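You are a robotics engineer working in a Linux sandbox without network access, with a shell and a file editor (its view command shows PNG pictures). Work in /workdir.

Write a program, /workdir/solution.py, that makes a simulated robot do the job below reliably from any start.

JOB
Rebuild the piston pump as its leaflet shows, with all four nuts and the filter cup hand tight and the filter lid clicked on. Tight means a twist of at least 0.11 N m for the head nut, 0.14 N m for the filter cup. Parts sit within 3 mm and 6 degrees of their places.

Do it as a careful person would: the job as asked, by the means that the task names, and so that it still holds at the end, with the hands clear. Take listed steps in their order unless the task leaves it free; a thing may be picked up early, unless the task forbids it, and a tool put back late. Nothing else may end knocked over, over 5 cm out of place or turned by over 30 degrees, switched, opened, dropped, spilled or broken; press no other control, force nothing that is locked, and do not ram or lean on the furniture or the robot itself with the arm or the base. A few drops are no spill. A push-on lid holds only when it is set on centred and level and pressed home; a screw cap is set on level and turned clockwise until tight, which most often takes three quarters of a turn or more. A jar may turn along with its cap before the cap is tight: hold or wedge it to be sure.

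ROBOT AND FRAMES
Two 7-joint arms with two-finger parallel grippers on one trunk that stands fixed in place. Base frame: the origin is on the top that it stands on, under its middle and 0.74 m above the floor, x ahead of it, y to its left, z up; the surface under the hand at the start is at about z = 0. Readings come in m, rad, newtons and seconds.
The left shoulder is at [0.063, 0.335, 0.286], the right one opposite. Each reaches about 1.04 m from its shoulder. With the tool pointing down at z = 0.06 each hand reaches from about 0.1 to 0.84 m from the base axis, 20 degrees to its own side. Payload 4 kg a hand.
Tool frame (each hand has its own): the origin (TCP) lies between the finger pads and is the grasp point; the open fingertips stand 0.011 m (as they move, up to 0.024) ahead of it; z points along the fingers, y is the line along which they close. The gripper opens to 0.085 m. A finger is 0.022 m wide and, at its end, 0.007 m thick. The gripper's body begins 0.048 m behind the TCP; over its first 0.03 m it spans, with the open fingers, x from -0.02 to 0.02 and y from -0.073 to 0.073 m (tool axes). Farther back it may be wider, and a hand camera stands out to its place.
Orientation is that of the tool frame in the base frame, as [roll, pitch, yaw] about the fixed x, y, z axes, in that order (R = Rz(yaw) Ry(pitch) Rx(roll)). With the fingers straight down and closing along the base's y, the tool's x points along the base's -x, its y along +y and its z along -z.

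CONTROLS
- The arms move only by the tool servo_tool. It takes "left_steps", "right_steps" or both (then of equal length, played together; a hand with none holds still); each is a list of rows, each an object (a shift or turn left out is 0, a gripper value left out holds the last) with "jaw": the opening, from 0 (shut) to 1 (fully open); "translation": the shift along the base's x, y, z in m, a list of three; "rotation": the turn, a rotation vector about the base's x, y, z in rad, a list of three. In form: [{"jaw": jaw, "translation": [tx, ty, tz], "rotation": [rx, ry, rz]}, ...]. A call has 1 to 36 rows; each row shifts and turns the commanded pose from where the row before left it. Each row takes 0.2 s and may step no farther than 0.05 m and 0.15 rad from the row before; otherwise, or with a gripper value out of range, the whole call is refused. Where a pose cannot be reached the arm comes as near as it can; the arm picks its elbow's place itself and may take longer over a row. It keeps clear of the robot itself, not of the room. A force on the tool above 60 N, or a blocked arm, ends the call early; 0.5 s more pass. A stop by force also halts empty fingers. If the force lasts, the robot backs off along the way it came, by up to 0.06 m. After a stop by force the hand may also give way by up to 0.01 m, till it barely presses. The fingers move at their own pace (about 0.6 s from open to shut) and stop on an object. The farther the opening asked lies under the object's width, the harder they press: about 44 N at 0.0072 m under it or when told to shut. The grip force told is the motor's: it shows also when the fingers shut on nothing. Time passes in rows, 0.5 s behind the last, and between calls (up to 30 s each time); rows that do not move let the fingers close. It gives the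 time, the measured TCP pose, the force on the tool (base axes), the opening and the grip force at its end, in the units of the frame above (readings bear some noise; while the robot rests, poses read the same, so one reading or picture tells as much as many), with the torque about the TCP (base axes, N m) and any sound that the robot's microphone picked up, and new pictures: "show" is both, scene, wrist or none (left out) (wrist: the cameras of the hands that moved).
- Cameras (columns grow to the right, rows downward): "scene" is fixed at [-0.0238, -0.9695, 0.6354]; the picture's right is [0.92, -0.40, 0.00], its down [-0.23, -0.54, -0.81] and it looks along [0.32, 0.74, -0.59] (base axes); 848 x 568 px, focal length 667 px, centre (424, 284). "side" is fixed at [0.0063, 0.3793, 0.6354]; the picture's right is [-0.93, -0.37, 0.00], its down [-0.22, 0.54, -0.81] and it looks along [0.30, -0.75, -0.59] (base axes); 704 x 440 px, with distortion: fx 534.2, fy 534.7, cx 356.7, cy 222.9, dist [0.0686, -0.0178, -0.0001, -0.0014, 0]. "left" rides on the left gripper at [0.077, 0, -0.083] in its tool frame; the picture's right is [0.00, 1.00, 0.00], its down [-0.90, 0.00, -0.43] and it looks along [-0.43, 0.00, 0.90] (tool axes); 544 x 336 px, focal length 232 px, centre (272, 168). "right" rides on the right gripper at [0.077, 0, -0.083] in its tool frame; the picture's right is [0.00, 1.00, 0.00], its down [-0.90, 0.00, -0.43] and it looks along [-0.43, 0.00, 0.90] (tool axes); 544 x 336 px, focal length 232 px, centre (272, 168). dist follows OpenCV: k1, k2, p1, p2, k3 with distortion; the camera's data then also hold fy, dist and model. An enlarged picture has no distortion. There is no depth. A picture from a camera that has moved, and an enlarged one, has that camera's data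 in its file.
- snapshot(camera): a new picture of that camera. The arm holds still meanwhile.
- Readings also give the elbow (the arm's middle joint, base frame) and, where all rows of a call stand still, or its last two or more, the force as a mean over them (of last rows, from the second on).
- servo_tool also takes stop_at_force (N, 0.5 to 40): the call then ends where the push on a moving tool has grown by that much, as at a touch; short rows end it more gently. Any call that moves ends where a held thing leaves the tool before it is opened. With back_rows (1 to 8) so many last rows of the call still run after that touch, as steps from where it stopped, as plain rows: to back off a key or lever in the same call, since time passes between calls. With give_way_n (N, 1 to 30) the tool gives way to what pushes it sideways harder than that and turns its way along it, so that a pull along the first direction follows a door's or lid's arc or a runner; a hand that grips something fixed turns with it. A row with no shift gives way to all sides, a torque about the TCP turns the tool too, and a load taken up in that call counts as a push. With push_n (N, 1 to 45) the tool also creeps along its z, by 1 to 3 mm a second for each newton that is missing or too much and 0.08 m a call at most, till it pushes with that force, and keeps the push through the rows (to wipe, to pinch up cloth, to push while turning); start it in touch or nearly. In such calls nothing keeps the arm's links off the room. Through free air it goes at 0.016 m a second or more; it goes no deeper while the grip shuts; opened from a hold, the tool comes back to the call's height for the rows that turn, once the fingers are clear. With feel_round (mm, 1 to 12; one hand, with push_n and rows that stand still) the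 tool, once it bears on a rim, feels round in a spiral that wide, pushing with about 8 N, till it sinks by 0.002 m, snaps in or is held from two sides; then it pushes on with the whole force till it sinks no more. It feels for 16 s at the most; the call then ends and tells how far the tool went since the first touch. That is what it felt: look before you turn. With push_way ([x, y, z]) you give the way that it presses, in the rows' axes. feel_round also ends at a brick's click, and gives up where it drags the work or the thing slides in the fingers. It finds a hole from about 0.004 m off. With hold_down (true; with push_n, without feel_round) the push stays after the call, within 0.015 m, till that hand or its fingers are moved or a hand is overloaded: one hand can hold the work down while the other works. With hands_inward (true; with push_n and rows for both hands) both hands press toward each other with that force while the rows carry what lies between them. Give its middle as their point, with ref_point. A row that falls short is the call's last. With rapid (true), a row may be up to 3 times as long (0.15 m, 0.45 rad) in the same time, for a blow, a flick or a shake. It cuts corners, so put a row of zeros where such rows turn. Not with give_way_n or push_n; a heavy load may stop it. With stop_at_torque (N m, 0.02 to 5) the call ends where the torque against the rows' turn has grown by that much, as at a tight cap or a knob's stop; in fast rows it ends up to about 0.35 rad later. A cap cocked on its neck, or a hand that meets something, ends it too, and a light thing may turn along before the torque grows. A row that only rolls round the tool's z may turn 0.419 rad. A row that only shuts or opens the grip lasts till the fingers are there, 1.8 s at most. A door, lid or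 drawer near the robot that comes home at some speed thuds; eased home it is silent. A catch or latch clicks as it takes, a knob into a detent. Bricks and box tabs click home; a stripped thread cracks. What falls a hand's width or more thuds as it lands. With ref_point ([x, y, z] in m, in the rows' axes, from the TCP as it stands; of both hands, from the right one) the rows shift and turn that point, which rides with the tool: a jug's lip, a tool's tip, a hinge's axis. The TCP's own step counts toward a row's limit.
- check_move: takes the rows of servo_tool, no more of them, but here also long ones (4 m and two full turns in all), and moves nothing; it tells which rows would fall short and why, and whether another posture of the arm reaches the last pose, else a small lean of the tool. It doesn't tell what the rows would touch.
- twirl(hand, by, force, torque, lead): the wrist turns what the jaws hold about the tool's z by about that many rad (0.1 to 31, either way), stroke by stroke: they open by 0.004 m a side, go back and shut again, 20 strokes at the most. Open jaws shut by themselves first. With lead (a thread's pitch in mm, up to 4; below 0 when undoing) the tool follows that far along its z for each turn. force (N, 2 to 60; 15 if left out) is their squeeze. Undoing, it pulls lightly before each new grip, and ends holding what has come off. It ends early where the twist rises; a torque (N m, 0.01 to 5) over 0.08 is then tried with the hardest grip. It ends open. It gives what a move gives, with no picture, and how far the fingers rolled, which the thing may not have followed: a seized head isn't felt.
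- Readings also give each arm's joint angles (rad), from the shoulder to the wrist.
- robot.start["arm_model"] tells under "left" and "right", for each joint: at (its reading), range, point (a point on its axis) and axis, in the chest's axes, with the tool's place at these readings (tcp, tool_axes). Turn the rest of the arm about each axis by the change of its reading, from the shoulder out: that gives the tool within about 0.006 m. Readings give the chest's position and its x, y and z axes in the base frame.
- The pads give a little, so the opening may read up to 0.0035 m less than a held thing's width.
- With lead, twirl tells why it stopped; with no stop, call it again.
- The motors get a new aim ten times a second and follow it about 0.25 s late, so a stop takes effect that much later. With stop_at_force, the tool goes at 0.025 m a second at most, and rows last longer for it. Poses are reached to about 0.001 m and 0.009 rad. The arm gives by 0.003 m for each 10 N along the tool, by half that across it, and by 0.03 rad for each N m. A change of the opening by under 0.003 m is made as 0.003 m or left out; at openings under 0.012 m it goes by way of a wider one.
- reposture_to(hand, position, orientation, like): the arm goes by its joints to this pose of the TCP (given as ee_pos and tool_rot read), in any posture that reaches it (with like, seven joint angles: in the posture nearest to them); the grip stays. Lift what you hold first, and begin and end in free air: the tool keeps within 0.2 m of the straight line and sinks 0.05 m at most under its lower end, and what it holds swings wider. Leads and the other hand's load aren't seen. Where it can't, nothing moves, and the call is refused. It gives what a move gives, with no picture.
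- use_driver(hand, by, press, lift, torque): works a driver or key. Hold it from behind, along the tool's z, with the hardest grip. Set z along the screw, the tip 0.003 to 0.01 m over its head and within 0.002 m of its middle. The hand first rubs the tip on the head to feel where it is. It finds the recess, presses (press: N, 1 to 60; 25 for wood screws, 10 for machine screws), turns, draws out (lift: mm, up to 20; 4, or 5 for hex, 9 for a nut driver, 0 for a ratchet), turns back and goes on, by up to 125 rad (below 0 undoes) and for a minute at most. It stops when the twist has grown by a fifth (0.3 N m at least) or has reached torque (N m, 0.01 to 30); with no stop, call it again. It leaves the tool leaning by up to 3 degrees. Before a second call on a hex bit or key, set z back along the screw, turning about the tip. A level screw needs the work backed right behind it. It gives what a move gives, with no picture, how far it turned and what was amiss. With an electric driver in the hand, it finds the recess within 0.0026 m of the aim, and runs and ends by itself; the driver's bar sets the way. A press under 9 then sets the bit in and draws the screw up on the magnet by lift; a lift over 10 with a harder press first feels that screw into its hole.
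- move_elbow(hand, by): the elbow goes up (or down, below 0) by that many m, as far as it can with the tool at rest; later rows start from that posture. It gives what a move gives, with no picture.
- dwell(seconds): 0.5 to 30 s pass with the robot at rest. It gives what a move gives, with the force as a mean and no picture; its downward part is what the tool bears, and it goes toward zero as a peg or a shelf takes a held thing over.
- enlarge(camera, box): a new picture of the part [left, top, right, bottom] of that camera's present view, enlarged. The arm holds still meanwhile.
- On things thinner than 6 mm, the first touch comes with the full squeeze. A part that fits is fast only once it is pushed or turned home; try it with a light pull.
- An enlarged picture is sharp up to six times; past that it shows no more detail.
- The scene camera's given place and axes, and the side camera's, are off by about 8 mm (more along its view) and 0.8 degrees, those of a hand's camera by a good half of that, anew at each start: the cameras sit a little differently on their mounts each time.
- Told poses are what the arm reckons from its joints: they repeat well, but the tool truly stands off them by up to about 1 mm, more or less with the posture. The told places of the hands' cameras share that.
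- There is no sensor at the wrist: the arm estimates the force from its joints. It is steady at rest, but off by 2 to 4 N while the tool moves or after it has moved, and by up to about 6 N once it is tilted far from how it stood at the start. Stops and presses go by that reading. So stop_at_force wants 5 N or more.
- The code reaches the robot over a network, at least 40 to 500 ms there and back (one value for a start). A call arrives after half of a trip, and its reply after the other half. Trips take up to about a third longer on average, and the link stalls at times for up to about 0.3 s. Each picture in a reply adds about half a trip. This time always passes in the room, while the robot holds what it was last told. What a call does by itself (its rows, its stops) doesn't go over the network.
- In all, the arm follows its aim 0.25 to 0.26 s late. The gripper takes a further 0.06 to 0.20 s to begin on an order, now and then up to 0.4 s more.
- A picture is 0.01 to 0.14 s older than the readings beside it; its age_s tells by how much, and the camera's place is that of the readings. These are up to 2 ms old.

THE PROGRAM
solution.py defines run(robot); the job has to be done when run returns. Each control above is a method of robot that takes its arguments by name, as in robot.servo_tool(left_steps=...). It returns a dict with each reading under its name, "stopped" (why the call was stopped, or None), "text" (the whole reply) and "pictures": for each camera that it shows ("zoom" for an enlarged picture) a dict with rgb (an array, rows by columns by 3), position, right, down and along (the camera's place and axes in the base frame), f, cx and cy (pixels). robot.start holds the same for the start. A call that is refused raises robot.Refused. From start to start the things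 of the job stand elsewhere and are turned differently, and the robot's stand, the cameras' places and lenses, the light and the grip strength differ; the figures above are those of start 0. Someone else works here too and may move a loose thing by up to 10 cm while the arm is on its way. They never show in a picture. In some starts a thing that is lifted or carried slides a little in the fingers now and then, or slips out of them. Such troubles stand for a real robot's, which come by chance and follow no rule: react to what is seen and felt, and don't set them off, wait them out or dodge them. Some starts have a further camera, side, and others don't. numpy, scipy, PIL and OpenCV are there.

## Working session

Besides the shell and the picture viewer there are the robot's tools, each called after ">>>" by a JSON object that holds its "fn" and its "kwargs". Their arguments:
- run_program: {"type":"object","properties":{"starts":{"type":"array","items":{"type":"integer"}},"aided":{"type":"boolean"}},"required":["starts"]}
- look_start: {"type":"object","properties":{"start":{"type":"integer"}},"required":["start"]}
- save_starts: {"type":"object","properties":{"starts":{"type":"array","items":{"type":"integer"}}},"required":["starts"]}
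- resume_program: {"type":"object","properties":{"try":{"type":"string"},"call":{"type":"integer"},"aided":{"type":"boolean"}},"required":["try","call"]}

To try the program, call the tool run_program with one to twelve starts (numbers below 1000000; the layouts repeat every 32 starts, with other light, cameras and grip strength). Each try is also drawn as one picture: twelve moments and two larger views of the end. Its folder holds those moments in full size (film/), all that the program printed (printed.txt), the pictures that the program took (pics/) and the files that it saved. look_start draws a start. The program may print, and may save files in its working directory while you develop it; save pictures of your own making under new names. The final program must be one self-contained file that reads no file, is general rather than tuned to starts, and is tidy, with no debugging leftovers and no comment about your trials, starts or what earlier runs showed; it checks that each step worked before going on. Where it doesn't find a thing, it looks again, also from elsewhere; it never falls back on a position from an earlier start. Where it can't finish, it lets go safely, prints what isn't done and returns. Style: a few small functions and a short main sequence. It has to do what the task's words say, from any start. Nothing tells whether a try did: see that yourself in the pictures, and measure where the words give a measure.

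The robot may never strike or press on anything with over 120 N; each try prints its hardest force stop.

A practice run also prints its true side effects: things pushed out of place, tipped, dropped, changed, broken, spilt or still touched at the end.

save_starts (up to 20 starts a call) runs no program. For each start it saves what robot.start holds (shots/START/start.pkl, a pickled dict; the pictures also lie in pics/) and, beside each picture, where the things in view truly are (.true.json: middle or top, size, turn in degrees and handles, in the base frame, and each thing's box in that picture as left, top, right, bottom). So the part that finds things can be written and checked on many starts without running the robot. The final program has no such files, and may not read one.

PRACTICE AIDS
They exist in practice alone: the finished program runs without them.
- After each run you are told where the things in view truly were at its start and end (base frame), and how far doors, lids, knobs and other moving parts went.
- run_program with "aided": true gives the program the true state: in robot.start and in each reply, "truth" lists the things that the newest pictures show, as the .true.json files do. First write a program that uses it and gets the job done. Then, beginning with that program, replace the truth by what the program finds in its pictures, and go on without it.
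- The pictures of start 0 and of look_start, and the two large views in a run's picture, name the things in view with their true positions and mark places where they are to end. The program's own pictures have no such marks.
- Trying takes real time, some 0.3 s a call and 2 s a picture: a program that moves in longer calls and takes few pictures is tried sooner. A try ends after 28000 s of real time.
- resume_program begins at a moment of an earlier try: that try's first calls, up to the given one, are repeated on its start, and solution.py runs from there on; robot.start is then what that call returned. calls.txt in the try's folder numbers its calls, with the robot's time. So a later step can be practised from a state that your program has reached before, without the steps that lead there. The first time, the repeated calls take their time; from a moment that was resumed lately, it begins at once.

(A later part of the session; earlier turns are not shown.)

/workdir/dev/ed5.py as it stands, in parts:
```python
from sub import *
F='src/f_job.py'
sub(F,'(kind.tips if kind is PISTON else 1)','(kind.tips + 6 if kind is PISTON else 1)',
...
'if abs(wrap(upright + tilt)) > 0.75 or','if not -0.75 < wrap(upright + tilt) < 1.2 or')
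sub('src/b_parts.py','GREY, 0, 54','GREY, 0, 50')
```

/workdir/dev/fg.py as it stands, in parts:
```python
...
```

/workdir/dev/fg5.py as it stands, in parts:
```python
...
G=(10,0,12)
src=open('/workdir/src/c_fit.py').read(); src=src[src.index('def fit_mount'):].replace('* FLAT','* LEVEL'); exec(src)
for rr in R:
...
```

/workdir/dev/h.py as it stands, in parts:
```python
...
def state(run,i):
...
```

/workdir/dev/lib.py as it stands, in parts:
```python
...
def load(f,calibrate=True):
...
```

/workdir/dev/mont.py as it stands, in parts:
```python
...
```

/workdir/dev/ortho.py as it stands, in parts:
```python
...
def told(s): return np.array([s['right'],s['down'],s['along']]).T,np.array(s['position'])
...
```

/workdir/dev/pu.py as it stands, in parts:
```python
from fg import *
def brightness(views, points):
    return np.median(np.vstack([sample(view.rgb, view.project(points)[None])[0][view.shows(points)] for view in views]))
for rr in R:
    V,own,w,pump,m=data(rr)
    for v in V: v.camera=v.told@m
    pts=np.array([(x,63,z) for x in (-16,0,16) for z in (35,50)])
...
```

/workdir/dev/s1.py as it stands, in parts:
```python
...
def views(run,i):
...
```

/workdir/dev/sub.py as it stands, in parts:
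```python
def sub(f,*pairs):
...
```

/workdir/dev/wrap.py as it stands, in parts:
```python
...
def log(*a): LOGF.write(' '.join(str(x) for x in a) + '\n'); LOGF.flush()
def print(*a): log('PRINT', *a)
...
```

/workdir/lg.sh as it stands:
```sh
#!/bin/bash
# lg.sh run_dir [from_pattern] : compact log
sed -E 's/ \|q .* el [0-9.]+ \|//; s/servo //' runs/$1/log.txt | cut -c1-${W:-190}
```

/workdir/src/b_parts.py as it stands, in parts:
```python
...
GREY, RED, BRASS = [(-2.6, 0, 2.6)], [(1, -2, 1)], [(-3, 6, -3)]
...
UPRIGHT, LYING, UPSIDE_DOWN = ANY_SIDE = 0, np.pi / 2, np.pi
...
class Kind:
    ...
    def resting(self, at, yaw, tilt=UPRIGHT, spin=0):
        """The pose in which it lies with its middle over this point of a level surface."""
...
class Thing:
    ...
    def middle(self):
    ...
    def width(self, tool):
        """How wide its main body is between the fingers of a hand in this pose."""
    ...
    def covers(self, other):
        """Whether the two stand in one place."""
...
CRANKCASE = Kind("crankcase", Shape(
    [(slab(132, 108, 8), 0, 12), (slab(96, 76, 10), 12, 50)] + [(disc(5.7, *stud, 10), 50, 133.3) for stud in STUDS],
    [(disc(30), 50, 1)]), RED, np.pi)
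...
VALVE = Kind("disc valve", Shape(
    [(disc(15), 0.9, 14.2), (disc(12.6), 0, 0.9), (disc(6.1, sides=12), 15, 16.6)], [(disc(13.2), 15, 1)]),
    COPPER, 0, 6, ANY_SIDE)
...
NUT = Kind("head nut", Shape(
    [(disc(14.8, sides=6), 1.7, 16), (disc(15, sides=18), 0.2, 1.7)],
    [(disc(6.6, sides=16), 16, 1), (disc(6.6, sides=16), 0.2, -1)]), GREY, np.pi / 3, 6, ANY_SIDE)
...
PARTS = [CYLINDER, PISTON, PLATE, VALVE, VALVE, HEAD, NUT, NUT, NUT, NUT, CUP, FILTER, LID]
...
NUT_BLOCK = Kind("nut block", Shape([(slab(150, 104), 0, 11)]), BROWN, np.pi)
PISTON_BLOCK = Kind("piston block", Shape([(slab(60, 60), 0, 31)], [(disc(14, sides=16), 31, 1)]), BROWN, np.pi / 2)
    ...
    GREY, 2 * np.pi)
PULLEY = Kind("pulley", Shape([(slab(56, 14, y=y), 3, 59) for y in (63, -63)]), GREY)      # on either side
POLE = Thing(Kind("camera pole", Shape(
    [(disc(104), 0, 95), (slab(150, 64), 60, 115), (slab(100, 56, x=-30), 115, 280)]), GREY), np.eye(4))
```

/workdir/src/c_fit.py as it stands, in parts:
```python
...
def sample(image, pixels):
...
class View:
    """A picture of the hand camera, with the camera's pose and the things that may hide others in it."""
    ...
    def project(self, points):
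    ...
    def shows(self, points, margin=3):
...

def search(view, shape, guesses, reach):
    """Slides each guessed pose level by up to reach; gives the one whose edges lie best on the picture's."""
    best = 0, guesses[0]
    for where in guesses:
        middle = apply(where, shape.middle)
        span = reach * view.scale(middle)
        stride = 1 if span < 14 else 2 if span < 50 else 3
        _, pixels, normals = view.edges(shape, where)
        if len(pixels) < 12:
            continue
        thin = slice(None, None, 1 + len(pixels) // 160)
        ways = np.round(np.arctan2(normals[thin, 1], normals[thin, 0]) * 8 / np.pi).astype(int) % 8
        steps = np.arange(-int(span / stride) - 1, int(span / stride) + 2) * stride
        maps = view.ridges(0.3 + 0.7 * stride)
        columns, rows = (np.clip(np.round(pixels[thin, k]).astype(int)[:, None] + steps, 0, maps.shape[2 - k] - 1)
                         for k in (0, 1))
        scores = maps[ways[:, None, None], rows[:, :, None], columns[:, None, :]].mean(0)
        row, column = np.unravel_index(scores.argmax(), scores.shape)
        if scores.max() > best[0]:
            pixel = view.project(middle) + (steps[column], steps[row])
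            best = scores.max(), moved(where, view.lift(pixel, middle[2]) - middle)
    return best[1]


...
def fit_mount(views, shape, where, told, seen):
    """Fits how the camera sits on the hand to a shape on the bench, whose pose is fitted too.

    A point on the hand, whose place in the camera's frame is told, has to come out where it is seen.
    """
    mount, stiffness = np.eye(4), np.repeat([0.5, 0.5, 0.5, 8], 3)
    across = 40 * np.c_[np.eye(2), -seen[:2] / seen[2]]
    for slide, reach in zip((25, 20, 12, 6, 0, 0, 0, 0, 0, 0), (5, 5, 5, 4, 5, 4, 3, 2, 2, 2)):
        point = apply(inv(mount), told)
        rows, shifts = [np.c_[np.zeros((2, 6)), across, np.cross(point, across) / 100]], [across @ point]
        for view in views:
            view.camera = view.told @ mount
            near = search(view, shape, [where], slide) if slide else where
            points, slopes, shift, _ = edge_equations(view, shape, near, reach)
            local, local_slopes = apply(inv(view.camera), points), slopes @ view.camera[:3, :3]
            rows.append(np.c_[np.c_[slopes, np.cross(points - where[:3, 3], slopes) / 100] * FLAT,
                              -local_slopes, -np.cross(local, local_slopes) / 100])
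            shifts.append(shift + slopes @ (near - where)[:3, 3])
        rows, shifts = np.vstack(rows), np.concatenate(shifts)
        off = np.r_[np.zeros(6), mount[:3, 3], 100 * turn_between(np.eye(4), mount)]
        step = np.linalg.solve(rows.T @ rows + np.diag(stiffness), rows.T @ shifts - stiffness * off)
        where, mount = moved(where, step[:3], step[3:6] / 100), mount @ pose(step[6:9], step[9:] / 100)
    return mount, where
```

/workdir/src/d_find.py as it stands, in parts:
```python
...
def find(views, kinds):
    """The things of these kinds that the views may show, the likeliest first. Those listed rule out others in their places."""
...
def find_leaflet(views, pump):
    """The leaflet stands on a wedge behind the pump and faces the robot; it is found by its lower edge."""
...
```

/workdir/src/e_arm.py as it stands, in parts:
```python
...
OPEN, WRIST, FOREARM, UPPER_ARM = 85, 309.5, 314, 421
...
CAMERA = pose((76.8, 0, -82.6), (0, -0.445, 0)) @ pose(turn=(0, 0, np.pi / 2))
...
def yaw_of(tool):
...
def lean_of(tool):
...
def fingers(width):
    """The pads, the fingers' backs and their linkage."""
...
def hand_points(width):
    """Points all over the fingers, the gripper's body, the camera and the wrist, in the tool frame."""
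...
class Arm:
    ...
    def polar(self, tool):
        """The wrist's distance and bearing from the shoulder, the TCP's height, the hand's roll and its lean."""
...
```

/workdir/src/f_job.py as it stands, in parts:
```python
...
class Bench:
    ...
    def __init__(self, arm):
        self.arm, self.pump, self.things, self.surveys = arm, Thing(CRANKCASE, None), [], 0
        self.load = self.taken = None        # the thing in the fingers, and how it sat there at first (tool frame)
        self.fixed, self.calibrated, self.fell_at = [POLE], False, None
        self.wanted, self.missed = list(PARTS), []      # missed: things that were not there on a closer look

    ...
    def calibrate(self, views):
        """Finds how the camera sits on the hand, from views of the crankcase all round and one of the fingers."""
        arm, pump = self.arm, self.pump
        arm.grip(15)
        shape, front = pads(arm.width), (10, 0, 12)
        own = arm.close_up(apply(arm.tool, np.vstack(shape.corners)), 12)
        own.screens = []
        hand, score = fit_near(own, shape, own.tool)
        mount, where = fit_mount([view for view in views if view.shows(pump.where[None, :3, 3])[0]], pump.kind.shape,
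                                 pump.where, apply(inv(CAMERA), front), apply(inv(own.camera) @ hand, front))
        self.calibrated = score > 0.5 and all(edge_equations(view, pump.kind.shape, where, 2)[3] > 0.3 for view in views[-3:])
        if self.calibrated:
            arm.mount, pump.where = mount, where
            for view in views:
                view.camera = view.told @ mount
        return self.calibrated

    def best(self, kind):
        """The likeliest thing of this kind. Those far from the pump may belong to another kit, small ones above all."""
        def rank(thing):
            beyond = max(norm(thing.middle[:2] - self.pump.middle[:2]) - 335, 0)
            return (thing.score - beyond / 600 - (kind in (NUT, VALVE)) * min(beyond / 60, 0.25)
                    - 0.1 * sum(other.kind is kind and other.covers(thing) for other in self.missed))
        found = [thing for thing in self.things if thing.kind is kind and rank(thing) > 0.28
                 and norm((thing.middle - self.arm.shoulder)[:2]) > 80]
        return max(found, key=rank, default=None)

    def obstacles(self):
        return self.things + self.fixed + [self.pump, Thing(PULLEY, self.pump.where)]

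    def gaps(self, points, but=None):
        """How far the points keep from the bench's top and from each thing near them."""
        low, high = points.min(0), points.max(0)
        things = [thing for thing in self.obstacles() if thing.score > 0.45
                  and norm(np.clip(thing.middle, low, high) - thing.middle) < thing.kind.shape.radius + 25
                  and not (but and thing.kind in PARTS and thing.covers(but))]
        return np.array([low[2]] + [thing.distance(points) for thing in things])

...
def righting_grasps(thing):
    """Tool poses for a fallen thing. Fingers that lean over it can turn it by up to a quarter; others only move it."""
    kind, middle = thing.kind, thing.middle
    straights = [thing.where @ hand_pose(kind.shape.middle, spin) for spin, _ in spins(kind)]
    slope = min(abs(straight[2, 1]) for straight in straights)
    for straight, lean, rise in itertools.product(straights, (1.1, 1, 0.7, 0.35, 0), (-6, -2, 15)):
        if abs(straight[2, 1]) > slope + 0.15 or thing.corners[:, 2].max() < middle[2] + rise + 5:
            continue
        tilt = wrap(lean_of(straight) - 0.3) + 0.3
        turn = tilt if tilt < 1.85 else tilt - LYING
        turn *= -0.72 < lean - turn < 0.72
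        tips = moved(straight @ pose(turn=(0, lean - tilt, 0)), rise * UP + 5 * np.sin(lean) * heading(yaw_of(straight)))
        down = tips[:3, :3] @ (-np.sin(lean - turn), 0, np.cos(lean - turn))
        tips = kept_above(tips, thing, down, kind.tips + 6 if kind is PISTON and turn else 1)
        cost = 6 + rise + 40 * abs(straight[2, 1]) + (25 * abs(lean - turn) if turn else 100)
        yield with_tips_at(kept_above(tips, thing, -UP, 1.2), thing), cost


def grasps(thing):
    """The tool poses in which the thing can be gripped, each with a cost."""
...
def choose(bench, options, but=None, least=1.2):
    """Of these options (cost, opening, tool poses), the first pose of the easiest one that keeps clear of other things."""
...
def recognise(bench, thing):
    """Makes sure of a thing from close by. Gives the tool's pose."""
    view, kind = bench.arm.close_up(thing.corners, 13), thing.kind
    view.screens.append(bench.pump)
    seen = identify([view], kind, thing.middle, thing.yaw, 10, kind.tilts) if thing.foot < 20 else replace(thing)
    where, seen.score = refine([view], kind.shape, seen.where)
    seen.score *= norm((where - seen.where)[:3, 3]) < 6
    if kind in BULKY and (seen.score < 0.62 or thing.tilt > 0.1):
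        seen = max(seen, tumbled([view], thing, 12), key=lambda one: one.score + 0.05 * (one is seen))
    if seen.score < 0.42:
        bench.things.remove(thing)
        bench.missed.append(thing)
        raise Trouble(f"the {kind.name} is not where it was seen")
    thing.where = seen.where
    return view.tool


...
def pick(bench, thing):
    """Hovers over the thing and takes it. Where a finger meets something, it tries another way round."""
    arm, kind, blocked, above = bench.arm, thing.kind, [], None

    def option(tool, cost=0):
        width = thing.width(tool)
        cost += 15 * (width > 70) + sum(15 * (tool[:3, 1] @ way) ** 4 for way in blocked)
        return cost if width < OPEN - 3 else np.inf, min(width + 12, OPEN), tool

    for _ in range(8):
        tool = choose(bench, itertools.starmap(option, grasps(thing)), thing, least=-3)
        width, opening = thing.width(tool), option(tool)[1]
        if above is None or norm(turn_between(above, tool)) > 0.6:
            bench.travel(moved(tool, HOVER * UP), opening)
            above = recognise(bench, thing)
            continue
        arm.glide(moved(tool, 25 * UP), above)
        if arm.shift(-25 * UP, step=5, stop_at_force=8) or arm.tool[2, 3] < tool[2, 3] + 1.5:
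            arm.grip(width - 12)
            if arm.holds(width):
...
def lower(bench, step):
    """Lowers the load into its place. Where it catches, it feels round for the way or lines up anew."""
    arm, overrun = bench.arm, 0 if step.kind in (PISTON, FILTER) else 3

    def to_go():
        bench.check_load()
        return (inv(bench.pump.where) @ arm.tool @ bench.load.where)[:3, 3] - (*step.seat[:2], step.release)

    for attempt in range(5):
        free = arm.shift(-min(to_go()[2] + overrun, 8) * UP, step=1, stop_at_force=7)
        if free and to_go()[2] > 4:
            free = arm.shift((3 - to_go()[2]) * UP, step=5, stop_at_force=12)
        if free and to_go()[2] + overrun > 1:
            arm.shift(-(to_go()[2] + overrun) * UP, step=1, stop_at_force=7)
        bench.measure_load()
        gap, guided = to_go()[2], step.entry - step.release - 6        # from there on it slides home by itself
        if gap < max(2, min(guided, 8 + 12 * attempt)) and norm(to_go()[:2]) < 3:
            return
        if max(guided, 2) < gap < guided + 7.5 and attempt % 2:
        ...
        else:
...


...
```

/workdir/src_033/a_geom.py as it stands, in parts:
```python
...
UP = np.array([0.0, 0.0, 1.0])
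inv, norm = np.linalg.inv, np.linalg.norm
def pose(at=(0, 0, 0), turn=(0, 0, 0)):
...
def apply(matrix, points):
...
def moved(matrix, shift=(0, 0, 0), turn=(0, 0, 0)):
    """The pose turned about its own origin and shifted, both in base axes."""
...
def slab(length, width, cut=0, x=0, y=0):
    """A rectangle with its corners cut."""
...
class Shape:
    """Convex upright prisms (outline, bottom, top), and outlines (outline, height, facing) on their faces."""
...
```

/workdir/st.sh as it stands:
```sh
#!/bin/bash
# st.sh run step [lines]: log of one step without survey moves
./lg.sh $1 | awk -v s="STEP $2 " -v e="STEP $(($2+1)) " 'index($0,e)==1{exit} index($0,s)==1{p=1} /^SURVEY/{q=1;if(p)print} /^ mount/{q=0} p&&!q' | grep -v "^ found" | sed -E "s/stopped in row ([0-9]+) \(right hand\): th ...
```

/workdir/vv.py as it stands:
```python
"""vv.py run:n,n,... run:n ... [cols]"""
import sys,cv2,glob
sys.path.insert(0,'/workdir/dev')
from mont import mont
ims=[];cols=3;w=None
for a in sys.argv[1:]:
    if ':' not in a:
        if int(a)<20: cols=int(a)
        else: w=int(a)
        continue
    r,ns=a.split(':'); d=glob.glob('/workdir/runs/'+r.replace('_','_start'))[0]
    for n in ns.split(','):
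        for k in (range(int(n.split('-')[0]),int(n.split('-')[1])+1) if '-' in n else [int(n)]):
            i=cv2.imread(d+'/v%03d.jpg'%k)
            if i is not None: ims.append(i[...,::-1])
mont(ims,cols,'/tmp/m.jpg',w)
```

```bash
cd /workdir; W=200 ./st.sh 035_start85 4 34; grep "found disc valve" runs/035_start85/log.txt | tail -6;  W=200 ./st.sh 035_start91 6 70
```

```text
STEP 4 disc valve call 269 real 703
 #271 392.2 5 [ 459.8 -210.6 174. ] F [0.6, 0.0, 0.0] Mz 0.16 w 26.8 0.0
 #272 396.1 2 sf14 [ 460. -209.6 89.6] F [1.2, 0.1, 0.5] Mz 0.28 w 26.8 0.0
 fit hover disc valve [ 459.93 -210.53 0. ] yaw 5.5 tilt [0. 0.] moved [ 0.3 -0.58 0. ] score 0.64 SIDE 0 ['0.64', '0.28', '0.46']
 fit 85 recognise [ 460.05 -210.29 -0.64] yaw 5.8 tilt [0. 0.] score 0.65 
 #275 399.7 2 [ 460.1 -211. 55.2] F [-0.3, 1.7, -0.1] Mz 0.2 w 26.8 0.1
 #276 401.5 6 sf8 [ 459.5 -210.9 30.1] F [0.7, -0.1, 0.5] Mz 0.26 w 26.8 0.0
 #277 402.8 2 [ 459.3 -210.9 29.9] F [1.5, -0.1, 0.0] Mz 0.27 w 14.8 25.8
 #278 404.0 3 [ 459.2 -211.1 70.2] F [1.0, 0.8, 0.1] Mz 0.1 w 14.8 25.7
 #280 406.1 8 [ 375.3 -101.3 181.7] F [0.8, 0.0, -1.1] Mz 0.17 w 3.6 0.1 heard: thud stopped in row 7 (right hand): the held thing left the tool; the commanded pose is now the measured one
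PRINT Trouble: the disc valve left the fingers.
SURVEY
 mount [2.95 5.67 9.46] [-3.46 0.19 -0.42] pump [ 330.22 -102.94 0. ] yaw 89.9 tilt [0. 0.]
PRINT Trouble: the hand finds no way to the place.
SURVEY
 mount [2.95 5.67 9.46] [-3.46 0.19 -0.42] pump [ 330.31 -102.87 0. ] yaw 89.9 tilt [0. 0.]
PRINT Trouble: the hand finds no way to the place.
SURVEY
 mount [2.95 5.67 9.46] [-3.46 0.19 -0.42] pump [ 329.28 -103.27 0. ] yaw 90.0 tilt [0. 0.]
PRINT Trouble: the hand finds no way to the place.
SURVEY
 mount [2.95 5.67 9.46] [-3.46 0.19 -0.42] pump [ 330.15 -102.78 0. ] yaw 90.0 tilt [0. 0.]
PRINT Trouble: the hand finds no way to the place.
SURVEY
 mount [2.95 5.67 9.46] [-3.46 0.19 -0.42] pump [ 329.94 -103.32 0. ] yaw 89.8 tilt [0. 0.]
PRINT Trouble: the hand finds no way to the place.
SURVEY
 mount [2.95 5.67 9.46] [-3.46 0.19 -0.42] pump [ 330.73 -102.91 0. ] yaw 89.7 tilt [0. 0.]
PRINT Trouble: the hand finds no way to the place.
PRINT Stopped: the disc valve could not be fitted. Not done: disc valve, cylinder head, head nut, head nut, head nut, head nut, filter cup, pleated filter, filter lid.
 #502 917.9 2 [ 330.5 -102.8 320.1] F [1.3, 0.9, 0.1] Mz 0.19 w 85.1 0.1
END real 1226
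 found disc valve 0.51@131,-329,7 0.40@401,-139,8(1.6)
 found disc valve
 found disc valve 0.62@139,-340,19 0.62@131,-332,7
 found disc valve 0.43@401,-139,8(1.6)
 found disc valve
 found disc valve 0.63@139,-340,19 0.41@401,-139,8(1.6)
STEP 6 head nut call 187 real 501
 #189 296.3 28 [ 26.7 -186.1 320. ] F [-0.1, 0.8, 0.4] Mz -0.07 w 26.5 0.2
 #190 306.1 6 sf14 [ 27.5 -185.9 91.7] F [-0.4, 0.4, 1.0] Mz 0.11 w 26.5 0.0
 fit hover head nut [ 25.75 -187.86 -0.2 ] yaw 41.4 tilt [0. 0.] moved [-0.58 1.06 -0. ] score 0.71 SIDE 0 ['0.71', '0.38', '0.47']
 fit 57 recognise [ 26.09 -186.78 1.33] yaw 41.3 tilt [0. 0.] score 0.78 
 #193 310.3 10 [ 23.5 -184.5 177.2] F [-0.8, 0.3, 0.0] Mz -0.07 w 26.5 0.1
 #194 314.3 2 sf14 [ 23.4 -186.1 92.2] F [-1.0, -0.7, 0.2] Mz 0.27 w 26.5 0.0
 fit hover head nut [ 24.93 -188.56 -0.2 ] yaw 41.3 tilt [0. 0.] moved [-0.82 -0.7 0. ] score 0.67 SIDE 0 ['0.67', '0.38', '0.41']
 fit 58 recognise [ 24.15 -187.67 1.34] yaw 41.3 tilt [0. 0.] score 0.71 
 #197 317.0 2 [ 24.1 -186.1 57.1] F [-1.5, -1.7, 1.3] Mz 0.15 w 26.5 0.0
 #198 319.1 6 sf8 [ 24.4 -185.7 36.3] F [-1.3, -0.5, 0.6] Mz 0.15 w 26.9 0.3 STOP6 force
 #199 320.3 3 [ 24. -187.1 96.5] F [1.2, -0.2, -0.1] Mz 0.02 w 26.5 0.1
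 #201 323.2 10 [ 26.7 -184.7 176.4] F [-0.7, -0.6, 0.2] Mz 0.0 w 26.5 0.0
 #202 327.3 2 sf14 [ 25.4 -185.9 92.1] F [-1.4, -0.1, 1.9] Mz 0.09 w 26.5 0.0
 fit hover head nut [ 25.52 -188.09 -0.2 ] yaw 41.4 tilt [0. 0.] moved [0.59 0.47 0. ] score 0.69 SIDE 0 ['0.69', '0.37', '0.46']
 fit 59 recognise [ 25.89 -186.9 1.48] yaw 41.3 tilt [0. 0.] score 0.77 
 #205 329.8 2 [ 27. -185.4 56.4] F [0.1, 0.1, 1.2] Mz 0.05 w 26.5 0.0
 #206 331.9 6 sf8 [ 27.4 -184.5 36.7] F [-1.0, -0.7, 2.3] Mz -0.01 w 26.5 0.1 STOP6 force
 #207 333.1 3 [ 28.2 -185.2 97.3] F [0.3, 0.0, 2.5] Mz 0.09 w 26.5 0.0
 #209 340.1 30 [ 29.6 -183.8 236.6] F [-0.3, -2.7, 1.1] Mz -0.4 w 26.5 0.0
 #210 346.5 4 sf14 [ 31.2 -183.3 91.3] F [0.5, 0.3, 3.3] Mz -0.14 w 26.5 0.0
 fit hover head nut [ 26.85 -188.77 -0.2 ] yaw 41.7 tilt [0. 0.] moved [ 1.33 -0.68 0. ] score 0.73 SIDE 0 ['0.73', '0.26', '0.44']
 fit 60 recognise [ 26.72 -188.86 3.08] yaw 41.3 tilt [0. 0.] score 0.86 
 #213 349.4 2 [ 33.1 -184.7 56.8] F [-1.5, -0.4, 0.6] Mz -0.04 w 26.5 0.1
 #214 351.4 6 sf8 [ 32.9 -184.6 36.7] F [1.6, -0.6, 3.5] Mz -0.21 w 23.5 0.0 STOP6 force
 #215 352.7 3 [ 33.4 -183.9 96.2] F [0.1, -0.5, 1.0] Mz -0.38 w 23.5 0.0
 #216 check right hand would fall short: row 7, 9, 10 (row 7: the arm would meet the robot's body; short by 0.005 m and 0.052 rad; another posture of the arm reaches the last pose)
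 #217 check right hand would fall short: row 9, 10, 11, 12, 13 (row 9: the arm would meet the robot's body; short by 0.004 m and 0.052 rad; another posture of the arm reaches the last pose)
 #218 check right hand would fall short: row 8, 9, 10 (row 8: the arm would meet the robot's body; short by 0.004 m and 0.052 rad; another posture of the arm reaches the last pose)
 #220 354.6 3 [ 31.8 -184.1 177.5] F [-0.1, 1.3, 1.0] Mz -0.11 w 23.5 0.0
 #221 358.7 2 sf14 [ 32.1 -184.1 91.8] F [-0.4, -0.5, 1.9] Mz -0.11 w 23.5 0.1
 fit hover head nut [ 26.85 -188.7 -0.2 ] yaw 41.3 tilt [0. 0.] moved [0. 0.07 0. ] score 0.77 SIDE 0 ['0.77', '0.26', '0.46']
 fit 61 recognise [ 26.78 -188.81 2.54] yaw 41.3 tilt [0. 0.] score 0.86 
PRINT Trouble: the head nut could not be gripped.
SURVEY
 mount [-1.05 3.57 8.77] [ -4.74 3.73 -10.78] pump [280.97 -54.66 0. ] yaw 89.8 tilt [0. 0.]
 #257 442.5 4 [390.3 8.6 164.8] F [0.6, -1.0, -0.3] Mz 0.06 w 24.4 0.1
 #258 446.1 2 sf14 [390.4 7.6 89.9] F [-0.8, -1.1, -0.2] Mz 0.13 w 24.4 0.0
 fit hover head nut [390.67 8.29 -0.2 ] yaw 7.1 tilt [0. 0.] moved [ 0.35 0.26 -0. ] score 0.68 SIDE 0 ['0.68', '0.28', '0.38']
 fit 62 recognise [391.22 7.57 1.98] yaw 7.1 tilt [0. 0.] score 0.76 
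 #261 450.4 2 [391.7 7.3 54.7] F [1.0, -0.2, 0.4] Mz 0.12 w 24.4 0.1
 #262 452.4 6 sf8 [391.8 8.2 29.4] F [0.9, -1.3, -0.6] Mz 0.11 w 24.4 0.1
 #263 453.8 2 [391.8 8.2 29.5] F [0.9, -1.3, -0.6] Mz 0.11 w 12.8 29.4
 #264 455.1 3 [391.7 7.9 70. ] F [-0.5, -1.0, 0.7] Mz -0.18 w 12.8 28.6
 #266 457.7 8 [262.4 24.9 183.7] F [0.2, -2.6, 0.0] Mz -0.09 w 12.8 28.2
 fit 63 measure_load [261.65 26.05 153.8 ] yaw 90.9 tilt [ 0.75 -0.62] score 0.64 off [ 0.53 -0.26 -0.13]
 fit 64 measure_pump [281.29 -54.53 0. ] yaw 89.6 tilt [0. 0.] score 0.58 
 #269 459.4 2 [262.6 -25.7 182.2] F [0.4, 1.1, -1.1] Mz 0.01 w 12.8 28.6
 #270 460.6 1 sf10 [262.5 -25.3 167.3] F [-1.8, 0.1, 1.1] Mz 0.11 w 12.8 28.7
 fit 65 measure_load [262.51 -25.05 137.29] yaw 89.5 tilt [-0.39 0.06] score 0.66 off [ 0.53 -0.29 -0.12]
 #272 461.9 1 [262.6 -24.8 167.9] F [0.8, -0.6, 0.0] Mz -0.01 w 12.8 28.9
 fit 66 measure_load [262.8 -24.07 138.19] yaw 89.5 tilt [-0.01 -0.02] score 0.67 off [ 0.52 -0.29 -0.13]
 #274 463.0 1 [262.7 -24.8 168.2] F [0.8, -0.6, -0.1] Mz -0.03 w 12.8 28.8
 fit 67 measure_load [262.82 -24.16 138.19] yaw 89.5 tilt [-0.02 -0.03] score 0.68 off [ 0.52 -0.29 -0.13]
 #276 465.8 9 sf7 [262.1 -25.2 160.3] F [-1.1, 0.0, 0.0] Mz 0.1 w 12.8 28.8
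 #277 467.4 6 sf7 [262. -24.7 157.6] F [0.4, 1.4, 0.6] Mz 0.08 w 12.8 28.9 STOP5 force
 fit 68 measure_load [261.35 -24.56 127.4 ] yaw 89.4 tilt [ 0.28 -0.2 ] score 0.69 off [ 0.54 -0.37 -0.19]
 #279 468.9 2 [262. -24.7 157.6] F [1.4, 1.6, 0.4] Mz 0.09 w 22.5 0.1
 #280 470.0 2 [262.1 -25.2 209.7] F [0.6, -0.5, 0.0] Mz 0.09 w 22.5 0.1
 fit 69 measure_pump [281.22 -54.82 0. ] yaw 89.8 tilt [0. 0.] score 0.61 
 fit 70 seen_on_pump [261.78 -25.34 129.07] yaw 89.2 tilt [0. 0.] score 0.76 
 #282 477.1 30 [262.3 -24.9 208.8] F [0.9, -1.0, 2.3] Mz -0.17 w 25.2 0.1
 #283 479.7 2 sf12 [260.9 -25. 160.7] F [1.1, -1.3, -0.3] Mz 0.23 w 25.2 0.0
 #284 481.1 2 [261.4 -24.6 161.2] F [1.2, 0.4, 0.9] Mz 0.17 w 12.8 28.9
 #285 485.9 21 [262.3 -25.3 160.7] F [3.0, 0.9, -0.2] Mz 0.14 w 13.2 28.6
 #286 487.2 2 [261.8 -25.6 160.5] F [0.2, -0.9, -0.5] Mz 0.11 w 25.2 0.1
 #287 492.8 25 [261.4 -25.3 160.6] F [-0.9, -2.0, 1.0] Mz -0.14 w 25.2 0.0
 #288 494.1 2 [261.2 -24.9 160.6] F [0.0, 0.6, 1.2] Mz -0.05 w 12.8 28.8
 #289 499.7 25 [262. -25.6 160.1] F [3.3, -1.2, 0.3] Mz 0.17 w 12.8 28.6
 #290 501.0 2 [261.2 -25.6 159.9] F [0.8, -1.3, 0.1] Mz 0.13 w 25.2 0.0
```

```bash
cd /workdir; grep "found nut block" runs/035_start91/log.txt; W=200 ./st.sh 035_start91 9 24; python vv.py 035_91:57-61 3 600; python - <<'E'
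import cv2,numpy as np
a=cv2.imread('/tmp/m.jpg'); b=cv2.imread('/workdir/runs/035_start91/pics/000_scene.png')
cv2.imwrite('/tmp/m.jpg',np.vstack([a,np.pad(b,((0,0),(0,a.shape[1]-b.shape[1]),(0,0)))]))
E
```

```text
 found nut block 0.41@91,-183,6
 found nut block 0.56@91,-183,6
STEP 9 head nut call 451 real 1350
 #453 902.3 11 [182.2 -7.9 177.9] F [0.5, -0.2, -1.0] Mz 0.14 w 24.8 0.1
 #454 906.5 2 sf14 [182.4 -7.4 90.2] F [-0.3, -0.4, 1.8] Mz -0.03 w 24.8 0.0
 fit hover head nut [181.4 -7.88 -0.2 ] yaw 11.7 tilt [0. 0.] moved [-0.89 -0.32 -0. ] score 0.65 SIDE 0 ['0.65', '0.26', '0.30']
 fit 97 recognise [180.71 -7.21 1.99] yaw 11.6 tilt [0. 0.] score 0.72 
 #457 910.9 2 [182.9 -8.2 54.1] F [1.8, -1.0, 1.4] Mz 0.23 w 24.8 0.0
 #458 912.8 6 sf8 [182.5 -7.8 29.5] F [-0.6, 0.1, 0.6] Mz 0.07 w 24.8 0.0
 #459 914.2 2 [182.4 -8.1 29.3] F [-1.1, -0.5, 0.4] Mz 0.11 w 12.8 29.1
 #460 915.5 3 [182.5 -8. 69.6] F [0.9, -1.3, 0.1] Mz -0.06 w 12.8 28.7
 #462 918.1 9 [ 260.5 -135.4 185.4] F [0.9, -0.4, 0.5] Mz -0.08 w 12.8 28.6
 fit 98 measure_load [ 259.43 -134.61 156.46] yaw -89.6 tilt [-1.32 0.47] score 0.60 off [-0.44 -0.52 0.38]
 fit 99 measure_pump [279.9 -54.61 -0. ] yaw 89.7 tilt [0. 0.] score 0.59 
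 #465 920.7 2 [263.2 -86. 183. ] F [0.9, -0.9, -0.7] Mz 0.12 w 12.8 29.0
 #466 922.0 1 sf10 [262.8 -85.7 166.5] F [0.2, -0.3, -0.7] Mz 0.14 w 12.8 28.7
 fit 100 measure_load [261.06 -84.42 137.29] yaw -90.7 tilt [ 0.48 -0.25] score 0.63 off [-0.46 -0.51 0.38]
 #468 923.1 1 [262.6 -86. 166.9] F [-0.7, -0.6, 1.6] Mz 0.08 w 12.8 29.4
 fit 101 measure_load [260.82 -85.27 137.65] yaw -90.2 tilt [0.15 0.13] score 0.64 off [-0.46 -0.52 0.39]
 #470 924.3 1 [261.9 -85.1 168.1] F [0.4, -1.7, 0.5] Mz -0.1 w 12.8 28.6
 fit 102 measure_load [260.09 -84.29 138.8 ] yaw -90.3 tilt [0.1 0.14] score 0.65 off [-0.48 -0.53 0.4 ]
 #472 925.5 1 [263.1 -85.6 166.6] F [0.5, -1.3, -0.6] Mz 0.04 w 12.8 28.6
 fit 103 measure_load [261.54 -84.23 137.74] yaw -90.2 tilt [-0.28 -0.27] score 0.63 off [-0.46 -0.51 0.37]
 #474 926.6 1 [262.2 -84.8 166.8] F [0.6, -1.0, -0.5] Mz 0.0 w 12.8 28.9
 #475 929.1 9 sf7 [262.2 -85. 159.4] F [0.0, -0.7, 0.6] Mz 0.18 w 12.8 29.0
 #476 930.4 6 sf7 [262.1 -85.3 157.3] F [-0.3, -0.9, 0.4] Mz 0.14 w 12.8 29.6 STOP3 force
```

View /tmp/m.jpg

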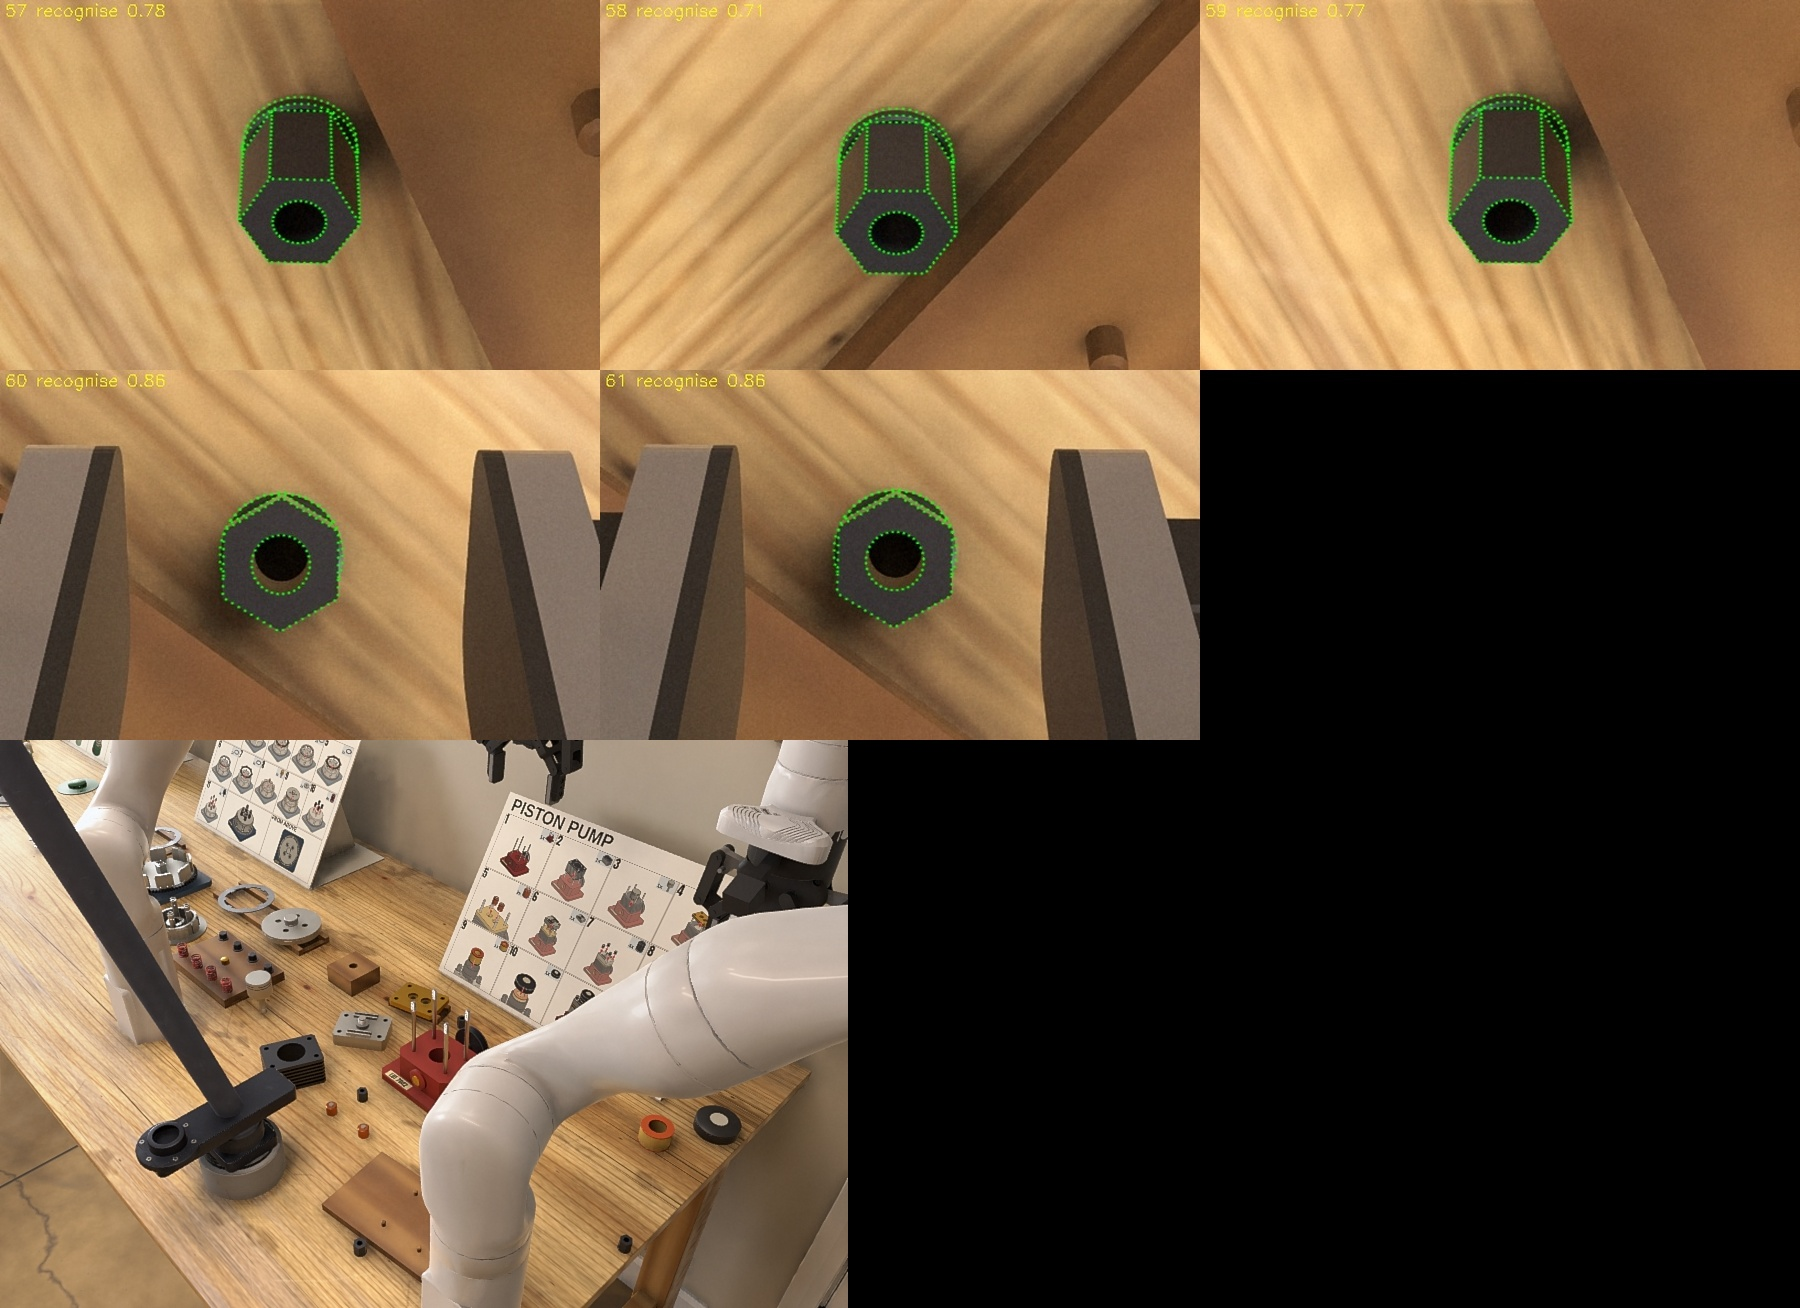

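```bash
cd /workdir/dev; cat > bl.py <<'E'
from fg import *
for d in sorted(glob.glob('/workdir/runs/03[35]_*')):
    rr=os.path.basename(d)
    D=pickle.load(open(d+'/survey1.pkl','rb')); V=[View(s,D['mount']) for s in D['shots'][:14]]
    m=re.search(r' mount .*pump \[(.*?)\] yaw (\S+)',open(d+'/log.txt').read()); pump=pose([float(x) for x in m[1].split()],np.radians(float(m[2]))*UP)
    for v in V: v.tool=v.told@inv(CAMERA); v.screens=[Thing(Kind('f',fingers(85),GREY),v.tool)]
    L=find_leaflet(V,pump)
    for v in V: v.screens+=L+[Thing(CRANKCASE,pump),POLE]
    print(rr,*[' | '+' '.join('%.2f@%.0f,%.0f'%(t.score,*t.middle[:2]) for t in find(V,[k])[:4]) for k in (NUT_BLOCK,PISTON_BLOCK)])
E
python bl.py
```

```text
033_start100  | 0.36@255,312  | 0.41@394,156 0.28@233,265
033_start101  | 0.73@255,-395 0.30@268,210  | 0.63@396,56 0.32@226,268 0.29@489,-502 0.25@225,167
033_start102  | 0.68@255,-394 0.26@266,222  | 0.60@395,58 0.34@229,270
033_start103  | 0.65@254,-296 0.52@255,311  | 0.61@395,156 0.31@234,264 0.27@224,342
033_start104  | 0.39@216,339  | 0.49@344,207 0.28@184,314
033_start105  | 0.51@234,-386  | 0.41@393,107
033_start107  | 0.37@205,340  | 0.46@345,207 0.28@185,314
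033_start78  | 0.59@206,-239 0.39@196,341  | 0.60@345,208 0.31@186,315
033_start85  | 0.49@255,-293 0.35@266,314  | 0.47@395,159 0.29@234,267
033_start91  | 0.56@90,-183  | 0.65@345,207
033_start97  | 0.73@263,-427 0.33@256,212  | 0.59@395,57 0.30@229,269
033_start99  | 0.63@207,-246 0.39@199,339  | 0.44@345,206 0.26@185,313
035_start101  | 0.75@255,-395 0.30@269,221  | 0.64@396,56 0.31@228,268 0.31@489,-501
035_start102  | 0.67@255,-394 0.26@255,224  | 0.60@394,58 0.35@228,270
035_start108  | 0.65@256,-394 0.26@267,212  | 0.37@462,73 0.27@225,270
035_start109  | 0.52@293,-334 0.45@264,313  | 0.55@393,157 0.33@233,265
035_start110  | 0.56@207,-241 0.42@214,340  | 0.55@346,207 0.32@186,314
035_start111  | 0.46@275,-282 0.45@256,314  | 0.52@395,158 0.32@234,266
035_start112  | 0.54@256,-294 0.46@257,312  | 0.56@396,158 0.33@235,267
035_start113  | 0.67@254,-394 0.26@266,212  | 0.55@394,58 0.27@225,270
035_start78  | 0.68@206,-239 0.42@196,341  | 0.64@345,208 0.30@186,315
035_start85  | 0.43@254,-292 0.40@265,315  | 0.51@394,159 0.29@233,267
035_start91  | 0.41@91,-183  | 0.44@346,207
035_start97  | 0.71@264,-428 0.33@256,211  | 0.54@395,57 0.32@229,269
```

```bash
cd /workdir/dev; python - <<'E'
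from sub import *
sub('src/b_parts.py','''PULLEY = Kind("pulley", Shape([(slab(56, 14, y=y), 3, 59) for y in (63, -63)]), GREY)      # on either side
''','''PULLEY = Kind("pulley", Shape([(slab(56, 14, y=63), 3, 22), (slab(56, 14, y=63), 22, 59)][:1] and [(slab(56, 14, y=63), 3, 59)]), GREY)
''','''[(slab(56, 14, y=63), 3, 22), (slab(56, 14, y=63), 22, 59)][:1] and ''','',
'''(slab(56, 14, y=63), 3, 59)]), GREY)
''','''(slab(56, 14, y=63), 3, 59)]), GREY)        # in the crankcase's frame
''')
sub('src/c_fit.py','''def search(view, shape, guesses, reach):''','''def brightness(views, points):
    return np.median(np.vstack([sample(view.rgb, view.project(points)[None])[0][view.shows(points)] for view in views]))


def search(view, shape, guesses, reach):''')
sub('src/f_job.py','''            arm.mount, pump.where = mount, where
            for view in views:
                view.camera = view.told @ mount
''','''            for view in views:
                view.camera = view.told @ mount
            wheel = PULLEY.shape.middle + [(x, 0, z) for x in (-16, 0, 16) for z in (5, 20)]
            ways_round = where, moved(where, turn=np.pi * UP)
            arm.mount, pump.where = mount, min(ways_round, key=lambda way: brightness(views[-3:], apply(way, wheel)))
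''','''        """Finds how the camera sits on the hand, from views of the crankcase all round and one of the fingers."""
''','''        """Finds how the camera sits on the hand, from views of the crankcase all round and one of the fingers.

        The black pulley then tells which way round the crankcase stands.
        """
''','''        def rank(thing):
            beyond = max(norm(thing.middle[:2] - self.pump.middle[:2]) - 335, 0)
            return (thing.score - beyond / 600 - (kind in (NUT, VALVE)) * min(beyond / 60, 0.25)
                    - 0.1 * sum(other.kind is kind and other.covers(thing) for other in self.missed))
        found = [thing for thing in self.things if thing.kind is kind and rank(thing) > 0.28
                 and norm((thing.middle - self.arm.shoulder)[:2]) > 80]
        return max(found, key=rank, default=None)
''','''        def rank(thing):
            beyond = max(norm(thing.middle[:2] - self.pump.middle[:2]) - 335, 0)
            return thing.score - beyond / 600 - (kind in (NUT, VALVE)) * min(beyond / 60, 0.25)

        def tries(thing):
            return sum(other.kind is kind and other.covers(thing) for other in self.tried)

        found = [thing for thing in self.things if thing.kind is kind and rank(thing) > 0.28 + 0.05 * bool(tries(thing))
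                 and norm((thing.middle - self.arm.shoulder)[:2]) > 95]
        return max(found, key=lambda thing: rank(thing) - 0.1 * tries(thing), default=None)
''','''self.wanted, self.missed = list(PARTS), []      # missed: things that were not there on a closer look''',
'''self.wanted, self.tried = list(PARTS), []        # tried: the things that the hand has set out to pick up''',
'''        bench.missed.append(thing)
''','',
'''if thing.score > 0.45
''','''if thing.score > (0.45 if thing.kind in PARTS else 0.35)
''','''(1.1, 1, 0.7, 0.35, 0), (-6''','''(1.1, 1, 0.7, 0.35, 0, -0.2, -0.36), (-6''',
'''    for _ in range(8):
        tool = choose(bench, itertools.starmap(option, grasps(thing)), thing, least=-3)
''','''    bench.tried.append(thing)
    for _ in range(8):
        tool = choose(bench, itertools.starmap(option, grasps(thing)), thing, least=-9)
''','''if gap < max(2, min(guided''','''if gap < max(2 + (attempt > 1), min(guided''')
E
cat > nw.py <<'E'
from h import *
def flip(b):
    if b.pump.where[0,1]<0:
        sh=b.pump.kind.shape; b.pump.where=moved(b.pump.where,turn=np.pi*UP)
def test(b,t,n=3):
    print(t.kind.name,t.middle,'tilt %.2f'%t.tilt,t.score)
    def option(tool,cost=0):
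        w=t.width(tool); return cost+15*(w>70) if w<OPEN-3 else np.inf,min(w+12,OPEN),tool
    t0=time.time()
    try: g=choose(b,itertools.starmap(option,grasps(t)),t,least=-9)
    except Trouble as e: print('   NO WAY'); return
    floor,*gaps=b.gaps(apply(g,hand_points(round(t.width(g)+12))),t)
    print('   yaw %.2f lean %.2f gap %.1f floor %.1f roll %.2f'%(yaw_of(g),lean_of(g),min(gaps,default=99),floor,b.arm.polar(g)[3]),'%.1fs'%(time.time()-t0))
if __name__=='__main__':
  for run,i,kind in (('035_start113',3,VALVE),('035_start110',9,NUT)):
    b=state(run,i); flip(b); test(b,b.best(kind))
  b=state('035_start85',4); flip(b); b.things=[t for t in b.things if t.kind is not VALVE]
  for yaw in np.arange(0,6.2,0.785): test(b,Thing(VALVE,VALVE.resting(np.array((400,-141,0)),yaw,LYING)))
E
python nw.py
```

```text
disc valve [ 250.09 -192.35    7.39] tilt 0.00 0.529341599507775
   yaw 2.87 lean 0.12 gap 2.6 floor 6.1 roll 2.36 0.7s
head nut [ 279.75 -292.35    7.39] tilt 1.57 0.5368296819567733
   yaw 0.01 lean -0.20 gap 6.1 floor 1.7 roll -0.13 0.0s
disc valve [ 400.  -141.     7.5] tilt 1.57 1.0
   yaw 1.57 lean 1.00 gap -5.9 floor 1.5 roll 1.83 0.2s
disc valve [ 400.  -141.     7.5] tilt 1.57 1.0
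   yaw 2.36 lean 1.00 gap -1.1 floor 1.5 roll 2.37 0.2s
disc valve [ 400.  -141.     7.5] tilt 1.57 1.0
   yaw -0.00 lean -0.00 gap -6.3 floor 2.0 roll -0.51 0.1s
disc valve [ 400.  -141.     7.5] tilt 1.57 1.0
   yaw 0.78 lean -0.20 gap -6.9 floor 1.7 roll 0.24 0.1s
disc valve [ 400.  -141.     7.5] tilt 1.57 1.0
   yaw 1.57 lean 0.35 gap -5.5 floor 1.7 roll 1.35 0.2s
disc valve [ 400.  -141.     7.5] tilt 1.57 1.0
   yaw 2.35 lean 1.00 gap -1.1 floor 1.5 roll 2.37 0.2s
disc valve [ 400.  -141.     7.5] tilt 1.57 1.0
   yaw -0.00 lean -0.00 gap -6.4 floor 2.0 roll -0.51 0.2s
disc valve [ 400.  -141.     7.5] tilt 1.57 1.0
   yaw 0.78 lean -0.00 gap -7.0 floor 6.0 roll 0.28 0.1s
```

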